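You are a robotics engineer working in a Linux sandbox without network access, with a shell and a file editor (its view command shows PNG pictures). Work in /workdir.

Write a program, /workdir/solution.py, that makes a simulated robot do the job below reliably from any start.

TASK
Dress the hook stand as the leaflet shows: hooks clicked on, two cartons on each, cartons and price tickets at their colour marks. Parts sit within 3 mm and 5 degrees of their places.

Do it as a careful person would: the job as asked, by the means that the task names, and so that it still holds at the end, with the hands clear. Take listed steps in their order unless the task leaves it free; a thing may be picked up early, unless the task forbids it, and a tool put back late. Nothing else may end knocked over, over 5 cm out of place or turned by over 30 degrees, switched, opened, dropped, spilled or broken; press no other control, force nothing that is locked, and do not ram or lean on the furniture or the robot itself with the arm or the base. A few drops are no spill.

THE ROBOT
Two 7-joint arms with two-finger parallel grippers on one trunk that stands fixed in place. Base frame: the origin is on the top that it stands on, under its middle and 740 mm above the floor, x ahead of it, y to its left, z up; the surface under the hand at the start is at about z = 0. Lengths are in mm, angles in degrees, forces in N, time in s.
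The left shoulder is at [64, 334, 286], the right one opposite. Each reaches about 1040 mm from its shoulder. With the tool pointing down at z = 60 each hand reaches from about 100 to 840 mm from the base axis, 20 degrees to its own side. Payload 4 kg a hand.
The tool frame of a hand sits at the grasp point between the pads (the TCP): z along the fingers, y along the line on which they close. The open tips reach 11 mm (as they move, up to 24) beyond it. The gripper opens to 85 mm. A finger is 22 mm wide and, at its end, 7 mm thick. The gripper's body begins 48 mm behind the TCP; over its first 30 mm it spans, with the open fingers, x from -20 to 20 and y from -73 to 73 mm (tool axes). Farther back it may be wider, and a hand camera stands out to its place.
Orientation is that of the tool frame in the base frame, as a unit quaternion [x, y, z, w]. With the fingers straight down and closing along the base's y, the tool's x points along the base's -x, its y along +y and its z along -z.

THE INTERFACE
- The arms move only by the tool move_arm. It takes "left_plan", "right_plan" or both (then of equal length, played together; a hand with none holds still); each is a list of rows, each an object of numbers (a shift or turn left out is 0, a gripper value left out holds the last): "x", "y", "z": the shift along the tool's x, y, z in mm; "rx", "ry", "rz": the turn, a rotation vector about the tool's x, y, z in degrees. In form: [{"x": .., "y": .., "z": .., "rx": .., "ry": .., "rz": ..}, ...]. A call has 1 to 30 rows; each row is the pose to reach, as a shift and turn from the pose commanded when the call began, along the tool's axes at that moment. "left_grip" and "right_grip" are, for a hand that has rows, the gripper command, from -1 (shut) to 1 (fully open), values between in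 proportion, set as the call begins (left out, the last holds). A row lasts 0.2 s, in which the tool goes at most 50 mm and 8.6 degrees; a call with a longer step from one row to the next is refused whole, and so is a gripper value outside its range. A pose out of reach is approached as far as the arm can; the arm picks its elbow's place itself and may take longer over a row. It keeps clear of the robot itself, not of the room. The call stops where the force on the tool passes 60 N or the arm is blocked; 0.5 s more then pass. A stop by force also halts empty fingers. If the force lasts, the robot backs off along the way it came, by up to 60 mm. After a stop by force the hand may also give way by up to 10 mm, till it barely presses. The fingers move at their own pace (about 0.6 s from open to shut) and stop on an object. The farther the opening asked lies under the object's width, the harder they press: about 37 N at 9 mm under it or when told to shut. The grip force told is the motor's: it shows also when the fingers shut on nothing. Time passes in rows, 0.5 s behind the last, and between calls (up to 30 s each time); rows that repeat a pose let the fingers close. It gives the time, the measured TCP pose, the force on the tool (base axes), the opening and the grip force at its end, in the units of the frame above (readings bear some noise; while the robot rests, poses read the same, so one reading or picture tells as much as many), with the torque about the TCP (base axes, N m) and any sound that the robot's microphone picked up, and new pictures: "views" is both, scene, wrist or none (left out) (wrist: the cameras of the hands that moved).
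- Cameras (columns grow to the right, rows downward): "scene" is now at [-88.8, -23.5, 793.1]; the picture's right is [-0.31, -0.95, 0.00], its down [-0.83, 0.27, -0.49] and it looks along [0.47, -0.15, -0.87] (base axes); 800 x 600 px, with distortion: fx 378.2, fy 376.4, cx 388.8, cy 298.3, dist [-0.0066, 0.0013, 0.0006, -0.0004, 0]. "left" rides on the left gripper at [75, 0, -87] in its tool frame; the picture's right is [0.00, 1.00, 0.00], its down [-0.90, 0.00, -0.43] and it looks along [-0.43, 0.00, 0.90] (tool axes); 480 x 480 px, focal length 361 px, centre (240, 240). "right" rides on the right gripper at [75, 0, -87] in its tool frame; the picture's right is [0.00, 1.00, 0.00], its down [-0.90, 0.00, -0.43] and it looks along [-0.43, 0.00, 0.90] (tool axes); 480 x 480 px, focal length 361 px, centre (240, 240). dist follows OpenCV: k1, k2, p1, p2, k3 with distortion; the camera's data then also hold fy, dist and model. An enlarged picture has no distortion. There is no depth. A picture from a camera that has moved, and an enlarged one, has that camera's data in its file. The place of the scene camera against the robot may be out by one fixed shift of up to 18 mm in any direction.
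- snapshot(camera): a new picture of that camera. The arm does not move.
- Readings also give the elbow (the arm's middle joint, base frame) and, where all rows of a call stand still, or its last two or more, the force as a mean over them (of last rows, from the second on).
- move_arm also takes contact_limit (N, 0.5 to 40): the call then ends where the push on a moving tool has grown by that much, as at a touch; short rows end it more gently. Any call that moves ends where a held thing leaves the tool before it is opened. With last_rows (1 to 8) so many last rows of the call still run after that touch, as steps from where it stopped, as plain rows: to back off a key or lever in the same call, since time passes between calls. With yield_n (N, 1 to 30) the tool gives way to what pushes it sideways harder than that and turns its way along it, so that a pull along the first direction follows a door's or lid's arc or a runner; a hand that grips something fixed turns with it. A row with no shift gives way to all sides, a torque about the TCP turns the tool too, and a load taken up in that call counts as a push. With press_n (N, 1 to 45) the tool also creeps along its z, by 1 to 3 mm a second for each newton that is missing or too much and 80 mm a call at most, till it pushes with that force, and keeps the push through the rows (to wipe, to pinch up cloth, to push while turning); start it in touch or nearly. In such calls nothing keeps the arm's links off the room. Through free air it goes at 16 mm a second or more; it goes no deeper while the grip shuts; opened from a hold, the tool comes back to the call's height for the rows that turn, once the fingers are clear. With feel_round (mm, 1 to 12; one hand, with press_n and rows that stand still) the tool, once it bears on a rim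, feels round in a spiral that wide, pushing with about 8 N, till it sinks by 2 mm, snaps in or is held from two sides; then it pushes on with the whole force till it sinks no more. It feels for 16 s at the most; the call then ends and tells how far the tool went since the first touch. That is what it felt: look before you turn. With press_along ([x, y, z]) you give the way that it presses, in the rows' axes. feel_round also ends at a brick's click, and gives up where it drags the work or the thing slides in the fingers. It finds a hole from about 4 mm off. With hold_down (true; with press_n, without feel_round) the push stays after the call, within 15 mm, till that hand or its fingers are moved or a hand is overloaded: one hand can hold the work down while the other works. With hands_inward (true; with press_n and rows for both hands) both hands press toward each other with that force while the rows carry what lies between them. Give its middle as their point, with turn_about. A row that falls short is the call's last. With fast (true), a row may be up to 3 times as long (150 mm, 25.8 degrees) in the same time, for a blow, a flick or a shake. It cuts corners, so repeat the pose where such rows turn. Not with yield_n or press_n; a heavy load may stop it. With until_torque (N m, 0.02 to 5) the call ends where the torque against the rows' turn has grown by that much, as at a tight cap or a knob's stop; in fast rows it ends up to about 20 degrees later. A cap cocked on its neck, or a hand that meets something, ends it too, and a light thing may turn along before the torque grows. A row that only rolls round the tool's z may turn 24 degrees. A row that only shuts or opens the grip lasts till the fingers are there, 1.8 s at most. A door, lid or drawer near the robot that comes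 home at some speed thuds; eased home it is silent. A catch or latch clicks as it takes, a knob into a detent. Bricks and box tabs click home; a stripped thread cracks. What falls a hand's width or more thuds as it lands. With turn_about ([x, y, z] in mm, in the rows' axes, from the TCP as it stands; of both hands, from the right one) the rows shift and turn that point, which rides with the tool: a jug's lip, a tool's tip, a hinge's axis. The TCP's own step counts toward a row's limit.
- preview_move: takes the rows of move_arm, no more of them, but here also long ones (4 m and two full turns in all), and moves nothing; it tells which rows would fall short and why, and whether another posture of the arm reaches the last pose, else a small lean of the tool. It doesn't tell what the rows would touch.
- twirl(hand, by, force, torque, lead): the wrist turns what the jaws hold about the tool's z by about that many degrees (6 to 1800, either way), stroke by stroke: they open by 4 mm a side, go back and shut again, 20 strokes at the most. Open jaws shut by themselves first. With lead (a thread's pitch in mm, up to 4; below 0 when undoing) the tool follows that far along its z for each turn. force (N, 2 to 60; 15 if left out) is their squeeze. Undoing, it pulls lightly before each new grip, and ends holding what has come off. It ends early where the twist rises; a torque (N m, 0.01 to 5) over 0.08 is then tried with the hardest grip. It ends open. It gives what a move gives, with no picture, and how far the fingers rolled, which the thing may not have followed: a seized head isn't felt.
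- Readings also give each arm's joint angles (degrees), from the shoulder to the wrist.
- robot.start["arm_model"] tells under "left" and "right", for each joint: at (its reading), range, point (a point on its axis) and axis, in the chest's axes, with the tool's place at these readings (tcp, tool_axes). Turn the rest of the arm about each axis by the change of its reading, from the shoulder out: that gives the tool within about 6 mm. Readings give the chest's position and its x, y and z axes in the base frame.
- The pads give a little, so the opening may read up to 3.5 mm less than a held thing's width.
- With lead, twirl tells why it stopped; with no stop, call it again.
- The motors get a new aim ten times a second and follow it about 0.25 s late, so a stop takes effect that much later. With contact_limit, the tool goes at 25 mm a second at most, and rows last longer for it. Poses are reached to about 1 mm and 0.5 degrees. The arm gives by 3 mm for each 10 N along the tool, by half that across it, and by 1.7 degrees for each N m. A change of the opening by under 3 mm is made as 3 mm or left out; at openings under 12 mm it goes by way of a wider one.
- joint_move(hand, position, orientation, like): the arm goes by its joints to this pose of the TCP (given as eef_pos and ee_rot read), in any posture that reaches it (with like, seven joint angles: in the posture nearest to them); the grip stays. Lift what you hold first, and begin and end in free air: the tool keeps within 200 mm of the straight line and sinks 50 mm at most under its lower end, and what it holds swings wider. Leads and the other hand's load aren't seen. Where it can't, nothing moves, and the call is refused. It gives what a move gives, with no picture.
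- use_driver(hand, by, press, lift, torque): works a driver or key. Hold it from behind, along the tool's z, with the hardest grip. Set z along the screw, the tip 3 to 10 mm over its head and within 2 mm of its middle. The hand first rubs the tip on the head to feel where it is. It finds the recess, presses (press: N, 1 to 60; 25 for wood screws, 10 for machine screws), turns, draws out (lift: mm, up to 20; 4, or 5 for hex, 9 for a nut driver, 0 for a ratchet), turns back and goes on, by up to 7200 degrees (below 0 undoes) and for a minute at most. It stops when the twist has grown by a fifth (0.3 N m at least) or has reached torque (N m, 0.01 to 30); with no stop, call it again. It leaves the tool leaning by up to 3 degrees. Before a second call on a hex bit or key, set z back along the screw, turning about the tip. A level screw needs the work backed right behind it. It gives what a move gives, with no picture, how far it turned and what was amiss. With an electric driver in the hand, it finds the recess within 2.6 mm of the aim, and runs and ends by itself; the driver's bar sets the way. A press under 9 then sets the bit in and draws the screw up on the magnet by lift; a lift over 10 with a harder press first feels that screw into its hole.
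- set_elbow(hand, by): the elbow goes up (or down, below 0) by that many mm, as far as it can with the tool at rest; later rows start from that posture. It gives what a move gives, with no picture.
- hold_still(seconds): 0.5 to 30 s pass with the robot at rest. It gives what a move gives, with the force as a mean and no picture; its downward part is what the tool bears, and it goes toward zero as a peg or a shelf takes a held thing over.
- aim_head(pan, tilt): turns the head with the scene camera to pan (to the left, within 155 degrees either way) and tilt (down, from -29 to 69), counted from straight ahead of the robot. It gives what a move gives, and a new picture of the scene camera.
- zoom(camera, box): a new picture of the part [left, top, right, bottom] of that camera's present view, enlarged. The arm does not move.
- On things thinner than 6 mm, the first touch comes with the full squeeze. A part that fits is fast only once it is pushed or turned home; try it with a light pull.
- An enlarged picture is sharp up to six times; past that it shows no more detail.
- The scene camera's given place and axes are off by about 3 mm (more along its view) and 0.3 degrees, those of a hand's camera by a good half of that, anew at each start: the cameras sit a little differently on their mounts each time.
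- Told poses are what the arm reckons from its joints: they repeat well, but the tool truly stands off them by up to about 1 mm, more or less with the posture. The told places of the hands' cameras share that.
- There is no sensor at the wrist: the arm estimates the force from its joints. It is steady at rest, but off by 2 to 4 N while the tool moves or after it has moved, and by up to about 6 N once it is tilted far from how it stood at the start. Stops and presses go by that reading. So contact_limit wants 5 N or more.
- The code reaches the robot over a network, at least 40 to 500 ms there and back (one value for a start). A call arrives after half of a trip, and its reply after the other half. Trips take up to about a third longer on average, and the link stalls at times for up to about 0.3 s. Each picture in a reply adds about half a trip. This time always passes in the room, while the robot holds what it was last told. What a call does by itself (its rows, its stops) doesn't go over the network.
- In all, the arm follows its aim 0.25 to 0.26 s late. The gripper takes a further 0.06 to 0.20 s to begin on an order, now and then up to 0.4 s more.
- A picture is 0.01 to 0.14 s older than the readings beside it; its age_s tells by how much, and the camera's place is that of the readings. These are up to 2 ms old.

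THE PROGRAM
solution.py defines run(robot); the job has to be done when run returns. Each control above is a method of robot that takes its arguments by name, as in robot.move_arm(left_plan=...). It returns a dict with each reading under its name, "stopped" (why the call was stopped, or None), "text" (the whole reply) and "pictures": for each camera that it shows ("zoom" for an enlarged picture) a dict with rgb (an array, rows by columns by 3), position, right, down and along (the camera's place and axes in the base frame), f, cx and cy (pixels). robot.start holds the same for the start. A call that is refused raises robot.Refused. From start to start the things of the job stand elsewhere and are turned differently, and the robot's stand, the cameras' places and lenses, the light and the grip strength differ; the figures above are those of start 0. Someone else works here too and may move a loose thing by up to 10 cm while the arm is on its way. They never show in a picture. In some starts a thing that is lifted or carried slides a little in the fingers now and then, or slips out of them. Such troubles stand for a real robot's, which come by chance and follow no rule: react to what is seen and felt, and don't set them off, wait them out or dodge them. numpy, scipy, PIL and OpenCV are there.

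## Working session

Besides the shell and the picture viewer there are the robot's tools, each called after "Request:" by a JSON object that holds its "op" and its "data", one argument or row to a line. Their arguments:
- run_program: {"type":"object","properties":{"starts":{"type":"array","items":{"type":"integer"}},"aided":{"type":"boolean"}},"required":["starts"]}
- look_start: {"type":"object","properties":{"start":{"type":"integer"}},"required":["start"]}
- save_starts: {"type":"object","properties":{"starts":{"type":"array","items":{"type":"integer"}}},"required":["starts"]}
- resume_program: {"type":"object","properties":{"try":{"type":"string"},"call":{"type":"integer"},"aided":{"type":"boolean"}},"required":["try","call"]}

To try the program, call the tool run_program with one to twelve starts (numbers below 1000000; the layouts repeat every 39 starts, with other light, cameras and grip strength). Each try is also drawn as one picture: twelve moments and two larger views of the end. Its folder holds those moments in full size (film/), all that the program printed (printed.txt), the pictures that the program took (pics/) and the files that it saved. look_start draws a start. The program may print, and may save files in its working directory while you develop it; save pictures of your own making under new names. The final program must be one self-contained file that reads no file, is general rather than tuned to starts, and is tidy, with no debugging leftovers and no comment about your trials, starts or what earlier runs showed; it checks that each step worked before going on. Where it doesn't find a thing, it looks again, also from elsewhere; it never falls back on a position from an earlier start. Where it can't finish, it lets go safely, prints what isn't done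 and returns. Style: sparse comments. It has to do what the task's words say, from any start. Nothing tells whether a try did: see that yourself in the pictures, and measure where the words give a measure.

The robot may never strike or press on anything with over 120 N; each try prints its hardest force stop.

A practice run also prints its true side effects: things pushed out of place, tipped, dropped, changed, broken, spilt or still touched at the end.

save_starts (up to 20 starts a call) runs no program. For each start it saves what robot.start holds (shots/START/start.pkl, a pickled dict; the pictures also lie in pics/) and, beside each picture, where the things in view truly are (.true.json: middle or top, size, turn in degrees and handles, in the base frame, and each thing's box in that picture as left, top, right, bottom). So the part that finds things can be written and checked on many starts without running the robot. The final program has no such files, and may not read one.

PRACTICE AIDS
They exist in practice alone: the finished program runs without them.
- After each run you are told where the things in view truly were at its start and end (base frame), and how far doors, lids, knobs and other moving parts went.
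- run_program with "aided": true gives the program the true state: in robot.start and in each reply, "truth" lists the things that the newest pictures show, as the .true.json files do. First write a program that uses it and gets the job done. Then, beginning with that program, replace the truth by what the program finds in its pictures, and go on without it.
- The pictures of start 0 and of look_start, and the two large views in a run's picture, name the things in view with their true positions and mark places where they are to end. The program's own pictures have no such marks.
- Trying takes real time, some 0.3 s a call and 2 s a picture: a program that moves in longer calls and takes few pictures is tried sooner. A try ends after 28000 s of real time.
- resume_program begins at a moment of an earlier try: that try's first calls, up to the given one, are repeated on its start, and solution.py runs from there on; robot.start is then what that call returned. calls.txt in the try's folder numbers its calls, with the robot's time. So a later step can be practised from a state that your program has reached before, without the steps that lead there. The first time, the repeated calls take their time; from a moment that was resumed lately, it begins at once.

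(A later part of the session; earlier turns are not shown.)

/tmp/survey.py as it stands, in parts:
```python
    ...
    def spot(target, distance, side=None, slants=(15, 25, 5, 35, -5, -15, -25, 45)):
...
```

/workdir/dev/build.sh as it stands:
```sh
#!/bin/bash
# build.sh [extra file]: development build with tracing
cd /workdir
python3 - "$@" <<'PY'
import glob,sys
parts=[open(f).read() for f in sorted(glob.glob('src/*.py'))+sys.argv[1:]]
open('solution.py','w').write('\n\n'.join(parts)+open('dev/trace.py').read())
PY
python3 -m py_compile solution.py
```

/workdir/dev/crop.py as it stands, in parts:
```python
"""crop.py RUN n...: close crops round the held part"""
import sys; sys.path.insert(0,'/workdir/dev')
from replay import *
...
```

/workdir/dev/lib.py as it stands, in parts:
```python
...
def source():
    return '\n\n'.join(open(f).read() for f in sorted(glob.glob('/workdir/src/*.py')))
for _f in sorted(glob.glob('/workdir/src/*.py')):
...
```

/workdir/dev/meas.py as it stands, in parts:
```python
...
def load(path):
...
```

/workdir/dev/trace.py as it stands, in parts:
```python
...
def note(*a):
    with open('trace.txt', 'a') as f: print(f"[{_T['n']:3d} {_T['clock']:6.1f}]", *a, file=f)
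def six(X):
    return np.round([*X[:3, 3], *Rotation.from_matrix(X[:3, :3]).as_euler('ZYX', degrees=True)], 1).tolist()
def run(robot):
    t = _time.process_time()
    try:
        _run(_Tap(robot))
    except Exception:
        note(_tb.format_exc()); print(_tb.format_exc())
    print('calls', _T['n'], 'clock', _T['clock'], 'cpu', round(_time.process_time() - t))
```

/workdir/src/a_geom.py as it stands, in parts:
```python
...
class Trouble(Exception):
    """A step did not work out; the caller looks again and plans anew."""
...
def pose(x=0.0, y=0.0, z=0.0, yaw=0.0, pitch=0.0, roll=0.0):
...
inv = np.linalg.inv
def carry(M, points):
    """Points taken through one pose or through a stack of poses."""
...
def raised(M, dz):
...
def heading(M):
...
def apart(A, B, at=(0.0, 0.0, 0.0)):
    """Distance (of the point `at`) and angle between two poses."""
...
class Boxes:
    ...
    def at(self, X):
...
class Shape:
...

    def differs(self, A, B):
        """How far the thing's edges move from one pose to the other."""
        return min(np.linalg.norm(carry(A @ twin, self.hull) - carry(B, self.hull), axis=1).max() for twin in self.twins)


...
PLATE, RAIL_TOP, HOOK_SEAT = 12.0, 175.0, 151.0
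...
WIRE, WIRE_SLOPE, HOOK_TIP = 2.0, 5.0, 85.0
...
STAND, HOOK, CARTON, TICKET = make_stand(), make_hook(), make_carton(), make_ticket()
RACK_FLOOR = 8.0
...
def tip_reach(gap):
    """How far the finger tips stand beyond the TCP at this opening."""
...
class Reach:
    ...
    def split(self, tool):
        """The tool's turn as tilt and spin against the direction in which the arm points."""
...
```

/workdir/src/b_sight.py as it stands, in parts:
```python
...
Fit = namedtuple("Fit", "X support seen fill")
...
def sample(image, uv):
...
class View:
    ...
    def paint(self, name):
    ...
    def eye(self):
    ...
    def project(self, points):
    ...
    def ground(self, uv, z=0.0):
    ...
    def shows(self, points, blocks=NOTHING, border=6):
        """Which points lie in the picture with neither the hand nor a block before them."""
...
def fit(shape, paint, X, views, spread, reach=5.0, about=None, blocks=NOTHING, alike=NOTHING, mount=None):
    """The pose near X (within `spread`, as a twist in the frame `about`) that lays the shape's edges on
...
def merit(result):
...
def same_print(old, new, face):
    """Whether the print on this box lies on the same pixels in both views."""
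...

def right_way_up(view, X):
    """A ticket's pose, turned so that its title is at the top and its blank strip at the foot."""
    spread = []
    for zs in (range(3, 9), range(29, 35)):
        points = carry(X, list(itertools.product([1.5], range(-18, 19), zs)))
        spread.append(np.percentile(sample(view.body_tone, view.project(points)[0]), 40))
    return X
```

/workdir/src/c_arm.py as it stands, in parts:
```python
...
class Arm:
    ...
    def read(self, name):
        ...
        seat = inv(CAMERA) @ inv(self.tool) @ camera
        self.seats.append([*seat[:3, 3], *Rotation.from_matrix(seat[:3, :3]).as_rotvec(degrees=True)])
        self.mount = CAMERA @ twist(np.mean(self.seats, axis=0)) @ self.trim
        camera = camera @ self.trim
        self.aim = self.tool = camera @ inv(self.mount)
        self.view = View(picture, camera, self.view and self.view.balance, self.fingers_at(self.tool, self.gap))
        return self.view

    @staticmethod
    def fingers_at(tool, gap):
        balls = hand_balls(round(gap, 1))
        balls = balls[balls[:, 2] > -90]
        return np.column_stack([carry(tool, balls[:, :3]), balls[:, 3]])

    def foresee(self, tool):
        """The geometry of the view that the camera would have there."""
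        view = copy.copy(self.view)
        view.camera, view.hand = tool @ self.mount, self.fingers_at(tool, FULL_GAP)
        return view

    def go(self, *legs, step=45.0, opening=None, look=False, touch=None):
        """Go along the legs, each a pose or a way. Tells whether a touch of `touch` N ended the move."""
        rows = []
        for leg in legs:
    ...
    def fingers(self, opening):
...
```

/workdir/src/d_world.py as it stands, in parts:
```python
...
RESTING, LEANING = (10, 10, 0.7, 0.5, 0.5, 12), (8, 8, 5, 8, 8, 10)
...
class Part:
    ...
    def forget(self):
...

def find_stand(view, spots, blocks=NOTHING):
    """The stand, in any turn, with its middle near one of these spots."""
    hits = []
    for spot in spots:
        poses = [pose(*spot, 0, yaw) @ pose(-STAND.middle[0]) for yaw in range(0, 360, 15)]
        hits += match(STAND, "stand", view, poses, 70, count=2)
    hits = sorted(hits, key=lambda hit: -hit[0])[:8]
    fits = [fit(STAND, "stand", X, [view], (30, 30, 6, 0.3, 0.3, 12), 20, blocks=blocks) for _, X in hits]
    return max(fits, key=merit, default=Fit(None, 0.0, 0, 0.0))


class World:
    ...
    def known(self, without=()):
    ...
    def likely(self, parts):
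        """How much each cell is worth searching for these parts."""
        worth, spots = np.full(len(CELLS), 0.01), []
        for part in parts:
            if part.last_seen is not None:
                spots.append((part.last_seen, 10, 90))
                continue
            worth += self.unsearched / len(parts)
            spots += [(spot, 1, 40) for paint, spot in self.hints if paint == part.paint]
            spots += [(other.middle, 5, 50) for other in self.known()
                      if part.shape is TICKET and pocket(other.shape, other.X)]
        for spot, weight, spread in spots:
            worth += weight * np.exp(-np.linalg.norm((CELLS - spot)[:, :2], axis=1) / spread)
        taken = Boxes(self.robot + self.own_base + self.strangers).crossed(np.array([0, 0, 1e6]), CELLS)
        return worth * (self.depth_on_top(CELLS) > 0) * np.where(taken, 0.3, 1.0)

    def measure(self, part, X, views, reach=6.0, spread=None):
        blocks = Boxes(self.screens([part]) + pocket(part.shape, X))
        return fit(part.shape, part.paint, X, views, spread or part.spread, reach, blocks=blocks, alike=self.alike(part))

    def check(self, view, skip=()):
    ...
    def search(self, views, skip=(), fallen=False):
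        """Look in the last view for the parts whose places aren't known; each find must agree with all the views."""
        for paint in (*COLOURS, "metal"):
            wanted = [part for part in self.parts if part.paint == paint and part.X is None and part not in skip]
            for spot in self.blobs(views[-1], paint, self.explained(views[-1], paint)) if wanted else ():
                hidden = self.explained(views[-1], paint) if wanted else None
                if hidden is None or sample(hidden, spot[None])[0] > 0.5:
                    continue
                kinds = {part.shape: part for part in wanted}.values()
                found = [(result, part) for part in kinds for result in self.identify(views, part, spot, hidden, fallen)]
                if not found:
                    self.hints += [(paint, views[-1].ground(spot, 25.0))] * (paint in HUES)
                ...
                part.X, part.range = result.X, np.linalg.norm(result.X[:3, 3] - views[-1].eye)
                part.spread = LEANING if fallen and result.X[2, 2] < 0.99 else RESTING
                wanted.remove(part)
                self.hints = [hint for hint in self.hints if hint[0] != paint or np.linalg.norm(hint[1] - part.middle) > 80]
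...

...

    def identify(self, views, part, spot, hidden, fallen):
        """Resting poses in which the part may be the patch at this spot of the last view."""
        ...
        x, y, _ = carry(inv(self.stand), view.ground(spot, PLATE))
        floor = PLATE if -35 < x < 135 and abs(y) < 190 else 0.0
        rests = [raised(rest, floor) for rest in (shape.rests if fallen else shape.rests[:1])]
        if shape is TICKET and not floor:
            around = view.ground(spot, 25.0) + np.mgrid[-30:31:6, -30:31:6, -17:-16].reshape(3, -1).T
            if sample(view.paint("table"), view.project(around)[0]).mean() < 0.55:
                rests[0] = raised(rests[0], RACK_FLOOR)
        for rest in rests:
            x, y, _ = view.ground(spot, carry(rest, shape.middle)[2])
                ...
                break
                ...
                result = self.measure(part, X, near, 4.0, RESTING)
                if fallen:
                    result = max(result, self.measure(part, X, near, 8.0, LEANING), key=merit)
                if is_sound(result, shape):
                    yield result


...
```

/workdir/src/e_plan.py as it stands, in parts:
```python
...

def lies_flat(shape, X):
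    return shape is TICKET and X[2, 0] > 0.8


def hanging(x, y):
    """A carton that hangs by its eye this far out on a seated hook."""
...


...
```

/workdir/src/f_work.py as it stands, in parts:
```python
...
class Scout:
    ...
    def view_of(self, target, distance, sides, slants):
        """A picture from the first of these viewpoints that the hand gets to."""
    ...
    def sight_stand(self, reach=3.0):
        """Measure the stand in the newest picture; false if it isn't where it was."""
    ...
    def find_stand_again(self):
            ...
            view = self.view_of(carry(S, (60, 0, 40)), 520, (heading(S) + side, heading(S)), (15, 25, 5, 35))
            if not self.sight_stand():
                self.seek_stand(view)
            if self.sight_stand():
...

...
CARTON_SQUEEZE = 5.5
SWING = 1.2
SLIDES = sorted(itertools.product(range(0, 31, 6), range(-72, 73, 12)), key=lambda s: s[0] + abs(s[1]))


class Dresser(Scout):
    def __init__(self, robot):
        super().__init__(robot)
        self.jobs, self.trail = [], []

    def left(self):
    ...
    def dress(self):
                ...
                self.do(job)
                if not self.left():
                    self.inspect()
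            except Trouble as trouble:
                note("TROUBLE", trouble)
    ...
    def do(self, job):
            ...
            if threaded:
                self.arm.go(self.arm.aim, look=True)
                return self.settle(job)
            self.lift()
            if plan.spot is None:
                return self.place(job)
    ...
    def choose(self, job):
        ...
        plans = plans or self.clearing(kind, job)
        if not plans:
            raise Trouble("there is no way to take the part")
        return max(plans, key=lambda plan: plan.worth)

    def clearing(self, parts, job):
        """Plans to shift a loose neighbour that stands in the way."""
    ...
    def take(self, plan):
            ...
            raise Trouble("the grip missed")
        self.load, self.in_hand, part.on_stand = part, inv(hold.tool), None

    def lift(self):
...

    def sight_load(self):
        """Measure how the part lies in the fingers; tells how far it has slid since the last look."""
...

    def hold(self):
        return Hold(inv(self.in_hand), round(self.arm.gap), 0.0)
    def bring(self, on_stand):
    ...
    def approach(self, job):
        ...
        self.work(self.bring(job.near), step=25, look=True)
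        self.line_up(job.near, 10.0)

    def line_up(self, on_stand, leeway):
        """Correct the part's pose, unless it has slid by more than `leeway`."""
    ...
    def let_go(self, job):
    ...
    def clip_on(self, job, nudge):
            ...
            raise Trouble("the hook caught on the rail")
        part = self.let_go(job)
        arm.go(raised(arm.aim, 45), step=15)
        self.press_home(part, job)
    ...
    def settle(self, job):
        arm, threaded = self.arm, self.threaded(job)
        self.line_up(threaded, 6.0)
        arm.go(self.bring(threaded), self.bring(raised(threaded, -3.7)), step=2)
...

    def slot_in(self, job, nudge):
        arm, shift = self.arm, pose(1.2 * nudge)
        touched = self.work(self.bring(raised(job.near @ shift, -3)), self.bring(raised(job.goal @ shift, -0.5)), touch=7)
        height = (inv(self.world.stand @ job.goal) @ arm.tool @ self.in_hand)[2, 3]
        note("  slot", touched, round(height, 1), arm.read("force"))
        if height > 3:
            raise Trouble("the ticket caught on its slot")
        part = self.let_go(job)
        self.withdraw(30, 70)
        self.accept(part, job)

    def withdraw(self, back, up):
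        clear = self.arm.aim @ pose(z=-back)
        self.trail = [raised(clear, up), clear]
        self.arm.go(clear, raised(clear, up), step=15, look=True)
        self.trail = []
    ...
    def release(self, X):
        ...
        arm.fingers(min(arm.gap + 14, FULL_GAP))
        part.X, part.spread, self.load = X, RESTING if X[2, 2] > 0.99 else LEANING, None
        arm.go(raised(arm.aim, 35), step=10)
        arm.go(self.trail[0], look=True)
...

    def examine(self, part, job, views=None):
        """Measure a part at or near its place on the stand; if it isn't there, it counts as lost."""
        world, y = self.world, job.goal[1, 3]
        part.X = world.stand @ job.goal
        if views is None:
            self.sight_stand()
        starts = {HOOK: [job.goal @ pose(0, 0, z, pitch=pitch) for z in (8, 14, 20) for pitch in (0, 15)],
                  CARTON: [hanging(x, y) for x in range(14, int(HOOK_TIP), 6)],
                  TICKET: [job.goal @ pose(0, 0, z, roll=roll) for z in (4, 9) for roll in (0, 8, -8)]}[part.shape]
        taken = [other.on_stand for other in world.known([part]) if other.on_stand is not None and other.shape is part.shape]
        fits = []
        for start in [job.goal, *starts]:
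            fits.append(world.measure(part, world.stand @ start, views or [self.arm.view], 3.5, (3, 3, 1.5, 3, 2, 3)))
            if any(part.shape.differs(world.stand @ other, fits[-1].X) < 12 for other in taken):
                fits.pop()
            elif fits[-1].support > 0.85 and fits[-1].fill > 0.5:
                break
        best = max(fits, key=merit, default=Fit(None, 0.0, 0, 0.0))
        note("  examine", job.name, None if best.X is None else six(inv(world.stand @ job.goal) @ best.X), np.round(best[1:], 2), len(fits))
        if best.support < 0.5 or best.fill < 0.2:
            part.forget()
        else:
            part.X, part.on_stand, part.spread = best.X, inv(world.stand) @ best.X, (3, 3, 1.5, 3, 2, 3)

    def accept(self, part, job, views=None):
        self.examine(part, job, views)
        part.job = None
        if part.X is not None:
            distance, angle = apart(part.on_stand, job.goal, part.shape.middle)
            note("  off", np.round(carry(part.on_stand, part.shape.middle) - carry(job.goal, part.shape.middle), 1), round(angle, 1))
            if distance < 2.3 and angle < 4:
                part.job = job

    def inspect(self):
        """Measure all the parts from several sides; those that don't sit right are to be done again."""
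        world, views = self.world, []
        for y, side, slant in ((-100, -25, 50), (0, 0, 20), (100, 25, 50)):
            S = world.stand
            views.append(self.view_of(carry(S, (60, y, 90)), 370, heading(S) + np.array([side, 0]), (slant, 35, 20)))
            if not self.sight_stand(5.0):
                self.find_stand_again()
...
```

View /tmp/m.png

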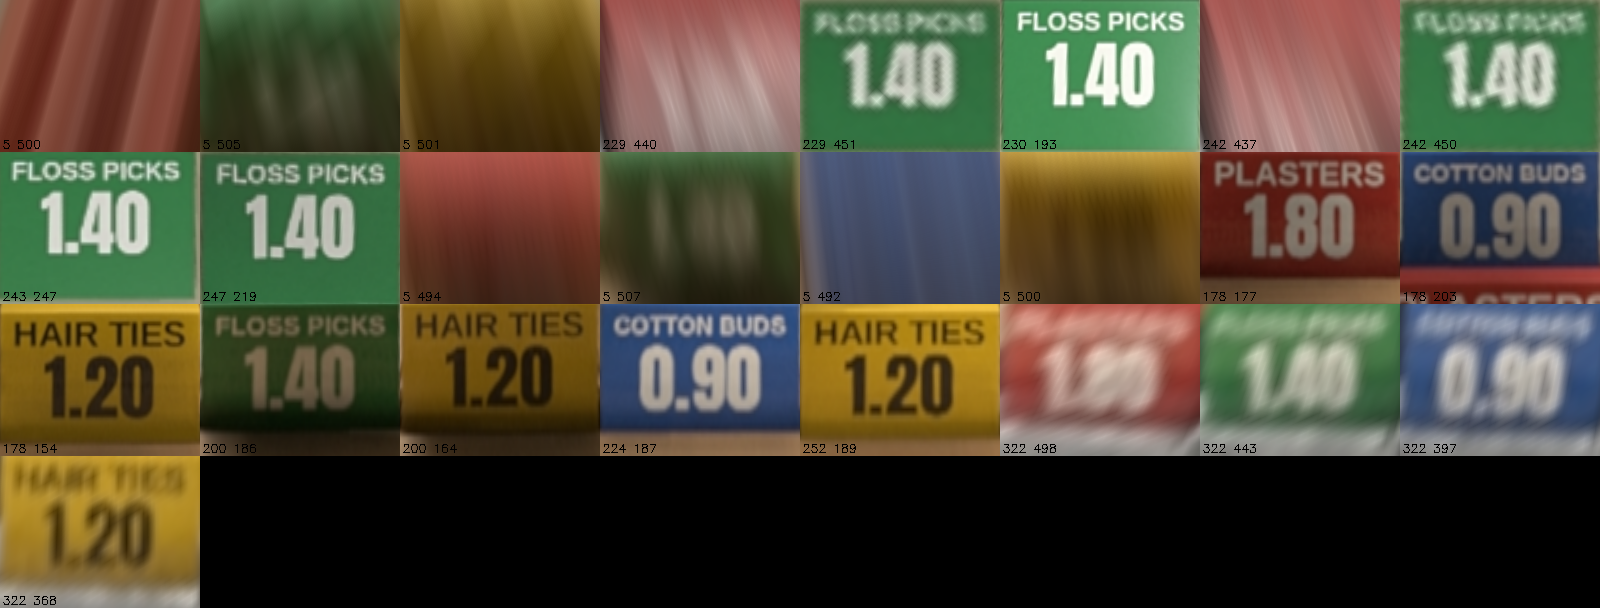

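```bash
cd /workdir && cat > dev/edit.py <<'EOF'
A,B,C,D,E,F=['/workdir/src/'+n+'.py' for n in ('a_geom','b_sight','c_arm','d_world','e_plan','f_work')]
def sub(path, old, new):
    s=open(path).read()
    assert s.count(old)==1, (path, s.count(old), old)
    open(path,'w').write(s.replace(old,new))
def cut(path, start, end, new):
    """replace from start up to (not including) end"""
    s=open(path).read()
    assert s.count(start)==1, (path, s.count(start), start)
    i=s.index(start); j=len(s) if end is None else s.index(end,i+len(start))
    open(path,'w').write(s[:i]+new+s[j:])
EOF
python3 - <<'EOF'
import sys; sys.path.insert(0,'/workdir/dev')
from edit import *
cut(B,'def right_way_up',None,'''def right_way_up(view, X):
    """The pose of a ticket that lies face up, turned so that the blank strip is at its foot."""
    strips = (carry(X, list(itertools.product([1.5], range(-20, 21), range(z, z + 8)))) for z in (4, 27))
    foot, head = (sample(view.rgb, view.project(strip)[0]).mean(1).std() for strip in strips)
    return X @ pose(z=38, roll=180) if foot > head else X
''')
sub(A,'''    def differs(self, A, B):''','''    def is_level(self, X):
        return any(rest[2, :3] @ X[2, :3] > 0.998 for rest in self.rests)

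    def differs(self, A, B):''')
cut(E,'def lies_flat','def hanging','')
sub(D,'''def find_stand(''','''def lies_flat(shape, X):
    return shape is TICKET and X[2, 0] > 0.8


def find_stand(''')
sub(D,'''        return fit(part.shape, part.paint, X, views, spread or part.spread, reach, blocks=blocks, alike=self.alike(part))
''','''        result = fit(part.shape, part.paint, X, views, spread or part.spread, reach, blocks=blocks, alike=self.alike(part))
        if lies_flat(part.shape, result.X) and views[-1].shows(carry(result.X, TICKET.hull), blocks).mean() > 0.7:
            return result._replace(X=right_way_up(views[-1], result.X))
        return result
''')
sub(D,'''            if part.last_seen is not None:
                spots.append((part.last_seen, 10, 90))
                continue
''','''            spots += [(part.last_seen, 10, 90)] * (part.last_seen is not None)
''')
sub(D,'''                part.spread = LEANING if fallen and result.X[2, 2] < 0.99 else RESTING
''','''                part.spread = RESTING if part.shape.is_level(part.X) else LEANING
''')
sub(D,'''        floor = PLATE if -35 < x < 135 and abs(y) < 190 else 0.0
''','''        floor = PLATE if -35 < x < 135 and abs(y) < 190 else 0.0
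        if not floor and self.table_round(view, view.ground(spot, 20.0), (50, 65)) < 0.2:
            return
''')
sub(D,'''        if shape is TICKET and not floor:
            around = view.ground(spot, 25.0) + np.mgrid[-30:31:6, -30:31:6, -17:-16].reshape(3, -1).T
            if sample(view.paint("table"), view.project(around)[0]).mean() < 0.55:
                rests[0] = raised(rests[0], RACK_FLOOR)
''','''        if shape is TICKET and not floor and self.table_round(view, view.ground(spot, 25.0), (12, 24, 34)) < 0.55:
            rests[0] = raised(rests[0], RACK_FLOOR)
''')
sub(D,'''    def identify(self''','''    @staticmethod
    def table_round(view, spot, radii):
        """The share of bare table on these rings round a spot."""
        rings = np.array([pose(*spot[:2], 4, yaw) @ (r, 0, 0, 1) for r in radii for yaw in range(0, 360, 12)])[:, :3]
        rings = rings[view.shows(rings)]
        return sample(view.paint("table"), view.project(rings)[0]).mean() if len(rings) else 0.0

    def identify(self''')
sub(D,'''                if fallen:
                    result = max(result, self.measure(part, X, near, 8.0, LEANING), key=merit)
''','''                if fallen and result.support < 0.85:
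                    result = max(result, self.measure(part, X, near, 8.0, LEANING), key=merit)
''')
sub(F,'''        self.jobs, self.trail = [], []
''','''        self.jobs, self.trail, self.glimpse = [], [], None
''')
sub(F,'''                if not self.left():
                    self.inspect()
''','''                if job.step > 0 and all(other.step > job.step for other in self.left()):
                    self.inspect()
''')
sub(F,'''                self.arm.go(self.arm.aim, look=True)
                return self.settle(job)
''','''                self.arm.go(self.arm.aim, look=True)
                self.sight_load(SLIDES[:1])
                return self.settle(job)
''')
sub(F,'''        if not plans:
            raise Trouble("there is no way to take the part")
''','''        if not plans:
            for part in kind:
                part.forget()
            raise Trouble("there is no way to take the part")
''')
sub(F,'''        self.load, self.in_hand, part.on_stand = part, inv(hold.tool), None
''','''        self.load, self.in_hand, self.glimpse, part.on_stand = part, inv(hold.tool), None, None
''')
cut(F,'    def sight_load(self):','    def hold(self):','''    def lies_as_before(self):
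        """Whether the print on the part in the hand is where the camera saw it last."""
        if self.arm.gap < 1.2:
            raise Trouble("the part has left the fingers")
        if self.glimpse is None or self.load.shape is HOOK:
            return False
        return same_print(self.glimpse[0], self.arm.view, self.load.shape.drawn.at(self.glimpse[1])[0])

    def sight_load(self, slides=SLIDES):
        """Measure how the part lies in the fingers."""
        arm, part, view, still = self.arm, self.load, self.arm.view, self.lies_as_before()
        tool, squeeze = view.camera @ inv(arm.mount), np.eye(4)
        pads, before, alike = tool @ pose(z=tip_reach(arm.gap) - 6), tool @ self.in_hand, self.world.alike(part)
        if part.shape is CARTON:
            axis = np.abs(self.in_hand[1, :3]).argmax()
            squeeze[axis, axis] = min(1.0, arm.gap / (2 * CARTON.solid.halves[0, axis]))
        spread, reach = ((0.3, 0.3, 0.3, 0.2, 0.5, 0.2), 2.0) if still else ((4, 1.5, 4, 0.7, 6, 0.7), 4.0)
        fits = []
        for sink, pitch in slides[:1] if still else slides:
            X = raised(pads @ pose(pitch=pitch) @ inv(pads) @ before, -sink) @ squeeze
            fits.append(fit(part.shape, part.paint, X, [view], spread, reach, about=pads, alike=alike))
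            if fits[-1].support > 0.85 and fits[-1].fill > 0.5 and fits[-1].seen > 45:
                break
        best = max(fits, key=lambda result: merit(result) + 0.08 * (result is fits[0]) - 5 / (result.seen + 1))
        X = best.X @ inv(squeeze)
        note("  load", still, six(inv(before) @ X), np.round(best[1:], 2), len(fits))
        if best.support < 0.55 or best.fill < 0.2:
            self.glimpse = None
            raise Trouble("the part can't be made out in the hand")
        part.X, self.in_hand, self.glimpse = X, inv(tool) @ X, (view, X)

''')
sub(F,'self.line_up(job.near, 10.0)','self.line_up(job.near)')
sub(F,'self.line_up(threaded, 6.0)','self.line_up(threaded)')
cut(F,'    def line_up(self','            if not self.sight_stand():\n                raise Trouble("the stand is not where it was")','''    def line_up(self, on_stand):
        """Close to the stand: see that the part hasn't slid, and correct its pose."""
        for _ in range(4):
            if self.load.shape is HOOK:
                self.sight_load()
            elif not self.lies_as_before():
                raise Trouble("the part has slid")
            self.load.X = self.arm.tool @ self.in_hand
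''')
cut(F,'    def slot_in(self','        part = self.let_go(job)\n        self.withdraw(30, 70)','''    def slot_in(self, job, nudge):
        """Lower the ticket; where it meets the slot's rim, try a little farther back and forward."""
        arm = self.arm
        self.trail.append(arm.aim)
        for shift in (0.0, -0.9, 0.9, -1.8, 1.8):
            goal = job.goal @ pose(shift + 0.5 * nudge)
            arm.go(self.bring(raised(goal, 13)), self.bring(raised(goal, -0.5)), touch=10)
            height = (inv(self.world.stand @ job.goal) @ arm.tool @ self.in_hand)[2, 3]
            note("  slot", shift, round(height, 1), arm.read("force"))
            if height < 3:
                break
            arm.go(raised(arm.aim, 5))
        else:
            raise Trouble("the ticket caught on its slot")
''')
sub(F,'''        part.X, part.spread, self.load = X, RESTING if X[2, 2] > 0.99 else LEANING, None
''','''        part.X, part.spread, self.load = X, RESTING, None
''')
cut(F,'    def examine(self',"def run(robot)",'''    def examine(self, part, job, views=None):
        """Measure a part at or near its place on the stand; if it isn't there, it counts as lost."""
        world, y = self.world, job.goal[1, 3]
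        part.X = world.stand @ job.goal
        if views is None:
            self.sight_stand()
        starts = {HOOK: [job.goal @ pose(0, 0, z, pitch=pitch) for z in (8, 14, 20) for pitch in (0, 15)],
                  CARTON: [hanging(x, y) for x in range(14, int(HOOK_TIP), 6)],
                  TICKET: [job.goal @ pose(0, 0, z, roll=roll) for z in (0, 4, 9) for roll in (0, 8, -8)]}[part.shape]
        taken = [other.X for other in world.known([part]) if other.on_stand is not None and other.shape is part.shape]
        fits = []
        for start, spread in [(job.goal, SETTLED[part.shape]), *((start, LOOSE) for start in starts)]:
            fits.append(world.measure(part, world.stand @ start, views or [self.arm.view], 3.5, spread))
            if any(part.shape.differs(other, fits[-1].X) < 12 for other in taken):
                fits.pop()
            elif fits[-1].support > 0.8 and fits[-1].fill > 0.5:
                break
        best = max(fits, key=lambda result: merit(result) + 0.08 * (result is fits[0]), default=Fit(None, 0.0, 0, 0.0))
        note("  examine", job.name, None if best.X is None else six(inv(world.stand @ job.goal) @ best.X), np.round(best[1:], 2), len(fits))
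        if best.support < 0.5 or best.fill < 0.2:
            part.forget()
        else:
            part.X, part.on_stand, part.spread = best.X, inv(world.stand) @ best.X, LOOSE

    def accept(self, part, job, views=None):
        """Count the job as done if the part sits right; one picture alone is trusted less than several."""
        self.examine(part, job, views)
        part.job = None
        if part.X is not None:
            distance, angle = apart(part.on_stand, job.goal, part.shape.middle)
            note("  off", np.round(carry(part.on_stand, part.shape.middle) - carry(job.goal, part.shape.middle), 1), round(angle, 1))
            if max(distance / 2.3, angle / 4) < (1 if views else 2):
                part.job = job

    def inspect(self):
        """Measure the cartons and tickets from several sides; those that don't sit right are to be done again."""
        world, views = self.world, []
        for y, side, slant in ((-100, -25, 50), (0, 0, 20), (100, 25, 50)):
            S = world.stand
            views.append(self.view_of(carry(S, (60, y, 90)), 370, heading(S) + np.array([side, 0]), (slant, 35, 20)))
            if not self.sight_stand(5.0):
                self.find_stand_again()
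                views = [self.arm.view]
        for part in world.parts:
            if part.job and part.shape is not HOOK:
                self.accept(part, part.job, views)


''')
sub(F,'''SWING = 1.2
''','''SWING = 1.2
LOOSE = (3, 3, 1.5, 3, 2, 3)
SETTLED = {HOOK: LOOSE, CARTON: (3, 3, 0.5, 0.7, 1, 3), TICKET: (1, 1.5, 1.5, 1, 2, 1)}
''')
sub('/workdir/dev/trace.py','''def six(X):
''','''import warnings as _w; _w.simplefilter('ignore'); np.set_printoptions(suppress=True, linewidth=200)
def six(X):
''')
EOF
dev/build.sh && cat > dev/sum.py <<'EOF'
"""sum.py PREFIX: troubles per run"""
import sys,glob,re
for d in sorted((d for a in sys.argv[1:] for d in glob.glob(f'/workdir/runs/{a}*')),key=lambda d:[int(x) for x in re.findall(r'\d+',d)]):
    L=open(d+'/trace.txt').read().splitlines(); job=''; print('##',d.split('/')[-1],L[-1][:12])
    for l in L:
        if '=====' in l: job=l.split('===== ')[1]
        elif re.search(r'TROUBLE|trouble|dropped|aside|lost|REFUSED|Error|seek stand|thud|pop|crack|left the tool',l): print('  ',job,'|',l[:170])
        elif 'slot' in l and 'slot 0.0' not in l: print('  ',job,'|',l[:100])
        elif '  off ' in l:
            v=[float(x) for x in re.findall(r'-?\d+\.\d*',l.split('off')[1])]
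            if sum(x*x for x in v[:3])**.5>2 or v[3]>3.5: print('  ',job,'|',l[:100])
        elif '  load ' in l:
            v=eval(re.search(r'load \w+ (\[.*?\])',l).group(1))
            if max(map(abs,v))>3.5: print('  ',job,'|',l[:120])
        elif ' take ' in l and not l.endswith('None'): print('  ',job,'| shift',l[:170])
EOF
```

```text
(no output)
```

Request:
{"op": "run_program", "data": {
  "starts": [0,1,2,3,4,5]
}}

```text
start 0: the program ran to its end; ended at 557 s after 226 calls; force stops 0; side effects: none; picture: runs/015_start0/film.png
truly, at the start (base frame, mm): plaster carton middle [433.0, -698.0, 49.0], turned -33.0 degrees; plaster carton middle [294.0, 147.0, 49.0], turned -141.0 degrees; plaster ticket middle [165.0, -24.0, 27.0], turned 69.0 degrees; floss carton middle [437.0, -3.0, 49.0], turned 138.0 degrees; floss carton middle [390.0, -616.0, 49.0], turned -67.0 degrees; floss ticket middle [232.0, -50.0, 27.0], turned 69.0 degrees; bud carton middle [355.0, -726.0, 49.0], turned 159.0 degrees; bud carton middle [355.0, 81.0, 49.0], turned -159.0 degrees; bud ticket middle [132.0, -11.0, 27.0], turned 69.0 degrees; hair tie carton middle [313.0, 249.0, 49.0], turned 47.0 degrees; hair tie carton middle [284.0, -619.0, 49.0], turned 81.0 degrees; hair tie ticket middle [199.0, -37.0, 27.0], turned 69.0 degrees; loop hook middle [413.0, -535.0, 11.0], turned 90.0 degrees; loop hook middle [245.0, -539.0, 11.0], turned 75.0 degrees; loop hook middle [188.0, -618.0, 11.0], turned 97.0 degrees; loop hook middle [365.0, -65.0, 11.0], turned 97.0 degrees
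truly, at the end (base frame, mm): plaster carton middle [282.0, -429.0, 116.0], turned 90.0 degrees; plaster carton middle [310.0, -428.0, 119.0], turned 90.0 degrees; plaster ticket middle [373.0, -428.0, 31.0], turned 90.0 degrees; floss carton middle [310.0, -343.0, 119.0], turned 90.0 degrees; floss carton middle [282.0, -343.0, 116.0], turned -90.0 degrees; floss ticket middle [374.0, -343.0, 31.0], turned -90.0 degrees; bud carton middle [283.0, -257.0, 117.0], turned 90.0 degrees; bud carton middle [310.0, -257.0, 119.0], turned 90.0 degrees; bud ticket middle [374.0, -257.0, 31.0], turned 90.0 degrees; hair tie carton middle [311.0, -171.0, 119.0], turned -90.0 degrees; hair tie carton middle [283.0, -171.0, 116.0], turned 90.0 degrees; hair tie ticket middle [373.0, -171.0, 31.0], turned 91.0 degrees; loop hook middle [294.0, -257.0, 165.0], turned 89.0 degrees; loop hook middle [294.0, -170.0, 165.0], turned 91.0 degrees; loop hook middle [294.0, -343.0, 165.0], turned 90.0 degrees; loop hook middle [294.0, -429.0, 165.0], turned 89.0 degrees
left: []
calls 226 clock 556.6 cpu 34

start 1: the program ran to its end; ended at 540 s after 203 calls; force stops 0; side effects: none; picture: runs/015_start1/film.png
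truly, at the start (base frame, mm): plaster carton middle [443.0, -644.0, 49.0], turned 20.0 degrees; plaster carton middle [185.0, 126.0, 49.0], turned 160.0 degrees; plaster ticket middle [157.0, -9.0, 27.0], turned 67.0 degrees; floss carton middle [415.0, -7.0, 49.0], turned 24.0 degrees; floss ticket middle [223.0, -37.0, 27.0], turned 67.0 degrees; bud carton middle [418.0, -785.0, 49.0], turned -171.0 degrees; bud carton middle [360.0, 67.0, 49.0], turned -19.0 degrees; bud ticket middle [124.0, 5.0, 27.0], turned 67.0 degrees; hair tie carton middle [310.0, 186.0, 49.0], turned -90.0 degrees; hair tie carton middle [240.0, -755.0, 49.0], turned 90.0 degrees; hair tie ticket middle [190.0, -23.0, 27.0], turned 67.0 degrees; loop hook middle [413.0, -572.0, 11.0], turned 104.0 degrees; loop hook middle [248.0, -550.0, 11.0], turned 103.0 degrees; loop hook middle [252.0, -617.0, 11.0], turned 98.0 degrees; loop hook middle [328.0, -70.0, 11.0], turned 86.0 degrees; hook stand middle [305.0, -300.0, 90.0], turned 90.0 degrees
truly, at the end (base frame, mm): plaster carton middle [282.0, -429.0, 116.0], turned 90.0 degrees; plaster carton middle [311.0, -428.0, 119.0], turned 90.0 degrees; plaster ticket middle [374.0, -429.0, 31.0], turned 90.0 degrees; floss carton middle [311.0, -342.0, 119.0], turned -90.0 degrees; floss carton middle [283.0, -342.0, 117.0], turned -90.0 degrees; floss ticket middle [373.0, -343.0, 31.0], turned -90.0 degrees; bud carton middle [283.0, -256.0, 117.0], turned 90.0 degrees; bud carton middle [311.0, -257.0, 119.0], turned -90.0 degrees; bud ticket middle [373.0, -257.0, 31.0], turned 90.0 degrees; hair tie carton middle [311.0, -172.0, 119.0], turned -90.0 degrees; hair tie carton middle [283.0, -170.0, 117.0], turned 90.0 degrees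; hair tie ticket middle [373.0, -170.0, 31.0], turned 90.0 degrees; loop hook middle [294.0, -429.0, 165.0], turned 91.0 degrees; loop hook middle [294.0, -171.0, 165.0], turned 90.0 degrees; loop hook middle [294.0, -342.0, 165.0], turned 91.0 degrees; loop hook middle [294.0, -257.0, 165.0], turned 90.0 degrees
left: []
calls 203 clock 539.2 cpu 21

start 2: the program ran to its end; ended at 395 s after 144 calls; force stops 0; side effects: none; picture: runs/015_start2/film.png
truly, at the start (base frame, mm): plaster carton middle [330.0, -603.0, 49.0], turned -37.0 degrees; plaster carton middle [234.0, 208.0, 49.0], turned -98.0 degrees; plaster ticket middle [3.0, -121.0, 27.0], turned 86.0 degrees; floss carton middle [348.0, 49.0, 49.0], turned 144.0 degrees; floss carton middle [244.0, -648.0, 49.0], turned 8.0 degrees; floss ticket middle [75.0, -127.0, 27.0], turned 86.0 degrees; bud carton middle [333.0, -772.0, 49.0], turned -91.0 degrees; bud carton middle [308.0, 107.0, 49.0], turned -13.0 degrees; bud ticket middle [-33.0, -118.0, 27.0], turned 86.0 degrees; hair tie carton middle [312.0, 297.0, 49.0], turned 173.0 degrees; hair tie carton middle [274.0, -535.0, 49.0], turned 15.0 degrees; hair tie ticket middle [39.0, -124.0, 27.0], turned 86.0 degrees; loop hook middle [384.0, -532.0, 11.0], turned 102.0 degrees; loop hook middle [142.0, -595.0, 11.0], turned 88.0 degrees; loop hook middle [256.0, -15.0, 11.0], turned 89.0 degrees; hook stand middle [255.0, -250.0, 90.0], turned 90.0 degrees
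truly, at the end (base frame, mm): plaster carton middle [330.0, -603.0, 49.0], turned -37.0 degrees; plaster carton middle [234.0, 208.0, 49.0], turned -98.0 degrees; plaster ticket middle [3.0, -121.0, 27.0], turned 86.0 degrees; floss carton middle [348.0, 49.0, 49.0], turned 144.0 degrees; floss carton middle [244.0, -648.0, 49.0], turned 8.0 degrees; floss ticket middle [75.0, -127.0, 27.0], turned 86.0 degrees; bud carton middle [333.0, -772.0, 49.0], turned -91.0 degrees; bud carton middle [308.0, 107.0, 49.0], turned -13.0 degrees; bud ticket middle [-33.0, -118.0, 27.0], turned 86.0 degrees; hair tie carton middle [312.0, 297.0, 49.0], turned 173.0 degrees; hair tie carton middle [274.0, -535.0, 49.0], turned 15.0 degrees; hair tie ticket middle [39.0, -124.0, 27.0], turned 86.0 degrees; loop hook middle [244.0, -207.0, 165.0], turned 89.0 degrees; loop hook middle [244.0, -293.0, 165.0], turned 90.0 degrees; loop hook middle [93.0, -614.0, 13.0], turned 84.0 degrees; loop hook middle [244.0, -379.0, 165.0], turned 91.0 degrees
the hook at the yellow mark can't be fitted
left: ['hook at the yellow mark', 'back red carton', 'back green carton', 'back blue carton', 'back yellow carton', 'front red carton', 'front green carton', 'front blue carton', 'front yellow carton', 'red ticket', 'green ticket', 'blue ticket', 'yellow ticket']
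calls 144 clock 394.6 cpu 37

start 3: the program ran to its end; ended at 244 s after 87 calls; force stops 0; side effects: none; picture: runs/015_start3/film.png
truly, at the start (base frame, mm): plaster carton middle [429.0, -609.0, 49.0], turned 21.0 degrees; plaster carton middle [237.0, 52.0, 49.0], turned -66.0 degrees; plaster ticket middle [153.0, -140.0, 27.0], turned 77.0 degrees; floss carton middle [481.0, 64.0, 49.0], turned -101.0 degrees; floss carton middle [293.0, -656.0, 49.0], turned -164.0 degrees; floss ticket middle [223.0, -156.0, 27.0], turned 77.0 degrees; bud carton middle [417.0, -731.0, 49.0], turned 11.0 degrees; bud carton middle [299.0, 73.0, 49.0], turned 110.0 degrees; bud ticket middle [118.0, -131.0, 27.0], turned 77.0 degrees; hair tie carton middle [457.0, 181.0, 49.0], turned -19.0 degrees; hair tie carton middle [351.0, -578.0, 49.0], turned 91.0 degrees; hair tie ticket middle [188.0, -148.0, 27.0], turned 77.0 degrees; loop hook middle [466.0, -547.0, 11.0], turned 104.0 degrees; loop hook middle [273.0, -548.0, 11.0], turned 73.0 degrees; loop hook middle [372.0, -37.0, 11.0], turned 61.0 degrees; hook stand middle [355.0, -300.0, 90.0], turned 90.0 degrees
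truly, at the end (base frame, mm): plaster carton middle [429.0, -609.0, 49.0], turned 21.0 degrees; plaster carton middle [237.0, 52.0, 49.0], turned -66.0 degrees; plaster ticket middle [153.0, -140.0, 27.0], turned 77.0 degrees; floss carton middle [481.0, 64.0, 49.0], turned -101.0 degrees; floss carton middle [293.0, -656.0, 49.0], turned -164.0 degrees; floss ticket middle [223.0, -156.0, 27.0], turned 77.0 degrees; bud carton middle [299.0, 73.0, 49.0], turned 110.0 degrees; bud ticket middle [118.0, -131.0, 27.0], turned 77.0 degrees; hair tie carton middle [457.0, 181.0, 49.0], turned -19.0 degrees; hair tie carton middle [351.0, -578.0, 49.0], turned 91.0 degrees; hair tie ticket middle [188.0, -148.0, 27.0], turned 77.0 degrees; loop hook middle [344.0, -172.0, 165.0], turned 89.0 degrees; loop hook middle [344.0, -257.0, 165.0], turned 90.0 degrees; loop hook middle [131.0, -492.0, 11.0], turned 83.0 degrees; loop hook middle [344.0, -429.0, 165.0], turned 89.0 degrees; hook stand leaflet middle [76.0, -743.0, 133.0], turned 92.0 degrees
the hook at the green mark can't be fitted
left: ['hook at the green mark', 'back red carton', 'back green carton', 'back blue carton', 'back yellow carton', 'front red carton', 'front green carton', 'front blue carton', 'front yellow carton', 'red ticket', 'green ticket', 'blue ticket', 'yellow ticket']
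calls 87 clock 244.0 cpu 23

start 4: the program ran to its end; ended at 4 s after 1 calls; force stops 0; side effects: none; picture: runs/015_start4/film.png
truly, at the start (base frame, mm): plaster carton middle [319.0, -648.0, 49.0], turned 146.0 degrees; plaster carton middle [197.0, 223.0, 49.0], turned 122.0 degrees; plaster ticket middle [-6.0, -115.0, 27.0], turned 71.0 degrees; floss carton middle [307.0, 90.0, 49.0], turned 104.0 degrees; floss carton middle [200.0, -774.0, 49.0], turned -134.0 degrees; floss ticket middle [62.0, -138.0, 27.0], turned 71.0 degrees; bud carton middle [308.0, -788.0, 49.0], turned 139.0 degrees; bud carton middle [141.0, 15.0, 49.0], turned 19.0 degrees; bud ticket middle [-40.0, -103.0, 27.0], turned 71.0 degrees; hair tie carton middle [274.0, 267.0, 49.0], turned 40.0 degrees; hair tie carton middle [212.0, -575.0, 49.0], turned -148.0 degrees; hair tie ticket middle [28.0, -126.0, 27.0], turned 71.0 degrees; loop hook middle [334.0, -531.0, 11.0], turned 73.0 degrees; loop hook middle [94.0, -519.0, 11.0], turned 81.0 degrees; loop hook middle [37.0, -602.0, 11.0], turned 114.0 degrees; loop hook middle [274.0, 1.0, 11.0], turned 93.0 degrees
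truly, at the end (base frame, mm): plaster carton middle [319.0, -648.0, 49.0], turned 146.0 degrees; plaster carton middle [197.0, 223.0, 49.0], turned 122.0 degrees; plaster ticket middle [-6.0, -115.0, 27.0], turned 71.0 degrees; floss carton middle [307.0, 90.0, 49.0], turned 104.0 degrees; floss carton middle [200.0, -774.0, 49.0], turned -134.0 degrees; floss ticket middle [62.0, -138.0, 27.0], turned 71.0 degrees; bud carton middle [308.0, -788.0, 49.0], turned 139.0 degrees; bud carton middle [141.0, 15.0, 49.0], turned 19.0 degrees; bud ticket middle [-40.0, -103.0, 27.0], turned 71.0 degrees; hair tie carton middle [274.0, 267.0, 49.0], turned 40.0 degrees; hair tie carton middle [212.0, -575.0, 49.0], turned -148.0 degrees; hair tie ticket middle [28.0, -126.0, 27.0], turned 71.0 degrees; loop hook middle [334.0, -531.0, 11.0], turned 73.0 degrees; loop hook middle [94.0, -519.0, 11.0], turned 81.0 degrees; loop hook middle [37.0, -602.0, 11.0], turned 114.0 degrees; loop hook middle [274.0, 1.0, 11.0], turned 93.0 degrees
it found no way there; nothing moved
left: []
calls 0 clock 0 cpu 4

start 5: the program ran to its end; ended at 773 s after 266 calls; force stops 0; side effects: none; picture: runs/015_start5/film.png
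truly, at the start (base frame, mm): plaster carton middle [386.0, -636.0, 49.0], turned -117.0 degrees; plaster carton middle [272.0, 233.0, 49.0], turned -46.0 degrees; plaster ticket middle [103.0, -150.0, 27.0], turned 110.0 degrees; floss carton middle [416.0, 53.0, 49.0], turned -39.0 degrees; floss carton middle [377.0, -711.0, 49.0], turned 58.0 degrees; floss ticket middle [171.0, -125.0, 27.0], turned 110.0 degrees; bud carton middle [285.0, -879.0, 49.0], turned -42.0 degrees; bud carton middle [264.0, 69.0, 49.0], turned -40.0 degrees; bud ticket middle [69.0, -162.0, 27.0], turned 110.0 degrees; hair tie carton middle [400.0, 194.0, 49.0], turned 67.0 degrees; hair tie carton middle [207.0, -707.0, 49.0], turned 68.0 degrees; hair tie ticket middle [137.0, -137.0, 27.0], turned 110.0 degrees; loop hook middle [407.0, -540.0, 11.0], turned 79.0 degrees; loop hook middle [329.0, -35.0, 11.0], turned 115.0 degrees; hook stand middle [305.0, -300.0, 90.0], turned 90.0 degrees
truly, at the end (base frame, mm): plaster carton middle [310.0, -429.0, 119.0], turned -90.0 degrees; plaster carton middle [283.0, -429.0, 117.0], turned 90.0 degrees; plaster ticket middle [374.0, -429.0, 31.0], turned 90.0 degrees; floss carton middle [311.0, -342.0, 119.0], turned -90.0 degrees; floss carton middle [282.0, -343.0, 116.0], turned 90.0 degrees; floss ticket middle [374.0, -343.0, 31.0], turned 90.0 degrees; bud carton middle [283.0, -256.0, 117.0], turned -90.0 degrees; bud carton middle [311.0, -257.0, 119.0], turned -90.0 degrees; bud ticket middle [373.0, -256.0, 31.0], turned 90.0 degrees; hair tie carton middle [311.0, -171.0, 119.0], turned 90.0 degrees; hair tie carton middle [283.0, -171.0, 117.0], turned -90.0 degrees; hair tie ticket middle [138.0, -137.0, 27.0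], turned 110.0 degrees; loop hook middle [294.0, -429.0, 165.0], turned 89.0 degrees; loop hook middle [294.0, -344.0, 165.0], turned 89.0 degrees; loop hook middle [294.0, -170.0, 165.0], turned 91.0 degrees; loop hook middle [294.0, -257.0, 165.0], turned 90.0 degrees
the yellow ticket can't be fitted
left: ['yellow ticket']
calls 266 clock 772.8 cpu 32
```

```bash
cd /workdir && python3 dev/sum.py 015 | cut -c1-210; cat runs/015_start4/trace.txt; cat runs/015_start4/calls.txt
```

```text
## 015_start0 [226  556.6]
   hook at the yellow mark | shift [ 61  176.8] take metal [206.2, -530.3, 0.2, -14.7, 4.9, 0.4] worth 2.0 lean [-90.0, 8.0, 180.0] 36.3 2 [189.2, -740.0, 0.6, 0.1, 5.0, 0.0]
   blue ticket | [211  521.4]   slot -0.9 -0.6 [0.8 2.1 0.8]
## 015_start1 [203  539.2]
   hook at the yellow mark | [ 55  143.6]   load False [-1.2, 0.0, -0.6, 0.1, 3.7, -0.1] [  1. 134.   1.] 1
   yellow ticket | [198  523.4]   slot -0.9 -0.6 [-1.3 -3.3  2.7]
## 015_start2 [143  392.9]
   hook at the red mark | [ 27  129.0]   load False [-21.9, -1.4, 22.5, -1.9, 73.0, -1.9] [  0.73 114.     0.96] 78
   hook at the red mark | [ 27  129.0] trouble the part can't be fitted as it is held
   hook at the red mark | [ 28  131.4] trouble the part can't be fitted as it is held
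   hook at the red mark | [ 29  132.9] trouble the part can't be fitted as it is held
   hook at the red mark | [ 30  134.5] aside there is no clear way
   hook at the green mark | [ 42  167.3]   ! stopped in row 5 (right hand): the held thing left the tool; the commanded pose is now the measured one ['heard: thud']
   hook at the green mark | [ 42  167.3] TROUBLE stopped in row 5 (right hand): the held thing left the tool; the commanded pose is now the measured one
   hook at the green mark | [ 44  169.8] dropped [ 180. -780.    0.]
   hook at the blue mark | [ 47  182.7]   lost metal [130.7, -617.6, 26.7, 174.8, 1.0, -178.1] [  0.78 134.    -0.8 ]
   hook at the yellow mark | [ 68  232.4] TROUBLE the part can't be made out in the hand
   hook at the green mark | shift [ 89  270.1] take metal [122.0, -524.2, 0.6, 26.1, 4.7, -0.1] worth 2.0 lean [-90.0, 20.0, 180.0] 36.3 2 [109.2, -740.0, 0.6, -0.0, 5.0, 0.0]
   hook at the green mark | [ 95  283.4] TROUBLE the part can't be made out in the hand
   hook at the yellow mark | [108  308.4] TROUBLE the part can't be made out in the hand
   hook at the yellow mark | [110  311.7] aside the part can't be made out in the hand
   hook at the yellow mark | [131  358.6] TROUBLE there is no way to take the part
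   hook at the yellow mark | [134  368.1] TROUBLE there is no way to take the part
   hook at the yellow mark | [140  388.8] TROUBLE there is no room for the hand
   hook at the yellow mark | [143  392.9] TROUBLE there is no room for the hand
## 015_start3 [ 86  241.5]
   hook at the green mark | [ 38  137.1] TROUBLE the part can't be made out in the hand
   hook at the green mark | [ 73  200.6] TROUBLE there is no way to take the part
   hook at the green mark | [ 76  212.1] TROUBLE there is no way to take the part
   hook at the green mark | [ 81  227.6] TROUBLE there is no way to take the part
   hook at the green mark | [ 84  237.9] TROUBLE there is no way to take the part
   hook at the green mark | [ 86  241.5] TROUBLE there is no way to take the part
## 015_start4 [  0    0.0]
    | [  0    0.0] REFUSED joint_move it found no way there; nothing moved
## 015_start5 [265  770.4]
   hook at the red mark | [ 15   66.2] TROUBLE the part can't be made out in the hand
   hook at the blue mark | [ 41  128.7] TROUBLE the part can't be made out in the hand
   green ticket | shift [203  566.4] take green [174.6, -125.5, 8.5, 20.4, -0.1, -0.3] worth 2.0 lean [90.0, 8.0, 180.0] 25 2 [180.0, 60.0, 0.0, 0.0, 0.0, 0.0]
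   green ticket | [209  583.4]   load False [1.3, -3.6, -0.2, 0.7, 0.5, -1.5] [ 0.83 65.    1.  ] 2
   yellow ticket | shift [236  652.2] take yellow [138.1, -138.8, 7.1, 19.7, 0.1, 0.1] worth 2.0 lean [90.0, 12.0, 180.0] 25 2 [180.0, 60.0, 0.0, -0.0, 0.0, 0.0]
   yellow ticket | [237  657.4] TROUBLE the part is not as it seemed
   yellow ticket | shift [239  662.5] take yellow [139.3, -139.6, 8.8, 19.9, -0.1, -0.2] worth 2.0 lean [90.0, 12.0, 180.0] 25 2 [220.0, 60.0, 0.0, -0.0, 0.0, 0.0]
   yellow ticket | [240  665.9]   lost yellow [139.3, -139.6, 8.8, 19.9, -0.1, -0.2] [ 0.37 78.    0.64]
   yellow ticket | [240  665.9] TROUBLE the part has gone
   yellow ticket | [254  732.1] TROUBLE there is no way to take the part
   yellow ticket | shift [256  738.5] take yellow [138.9, -139.4, 8.0, 20.1, 0.0, -0.0] worth 2.0 lean [90.0, 12.0, 180.0] 25 2 [220.0, 60.0, 0.0, -0.0, 0.0, 0.0]
   yellow ticket | [257  741.9] TROUBLE the part is not as it seemed
   yellow ticket | shift [260  751.2] take yellow [139.6, -138.2, 14.6, 20.3, -1.6, 0.7] worth 2.0 lean [90.0, 16.0, 180.0] 25 2 [220.0, 60.0, 0.0, -0.0, 0.0, 0.0]
   yellow ticket | [261  756.0] TROUBLE the part is not as it seemed
   yellow ticket | shift [264  765.6] take yellow [139.5, -138.5, 15.1, 19.6, -1.1, 0.1] worth 2.0 lean [90.0, 12.0, 180.0] 25 2 [220.0, 60.0, 0.0, -0.0, 0.0, 0.0]
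   yellow ticket | [265  770.4]   lost yellow [139.5, -138.5, 15.1, 19.6, -1.1, 0.1] [ 0.39 84.    0.59]
   yellow ticket | [265  770.4] TROUBLE the part has gone
[  0    0.0] REFUSED joint_move it found no way there; nothing movedcat: runs/015_start4/calls.txt: No such file or directory
```

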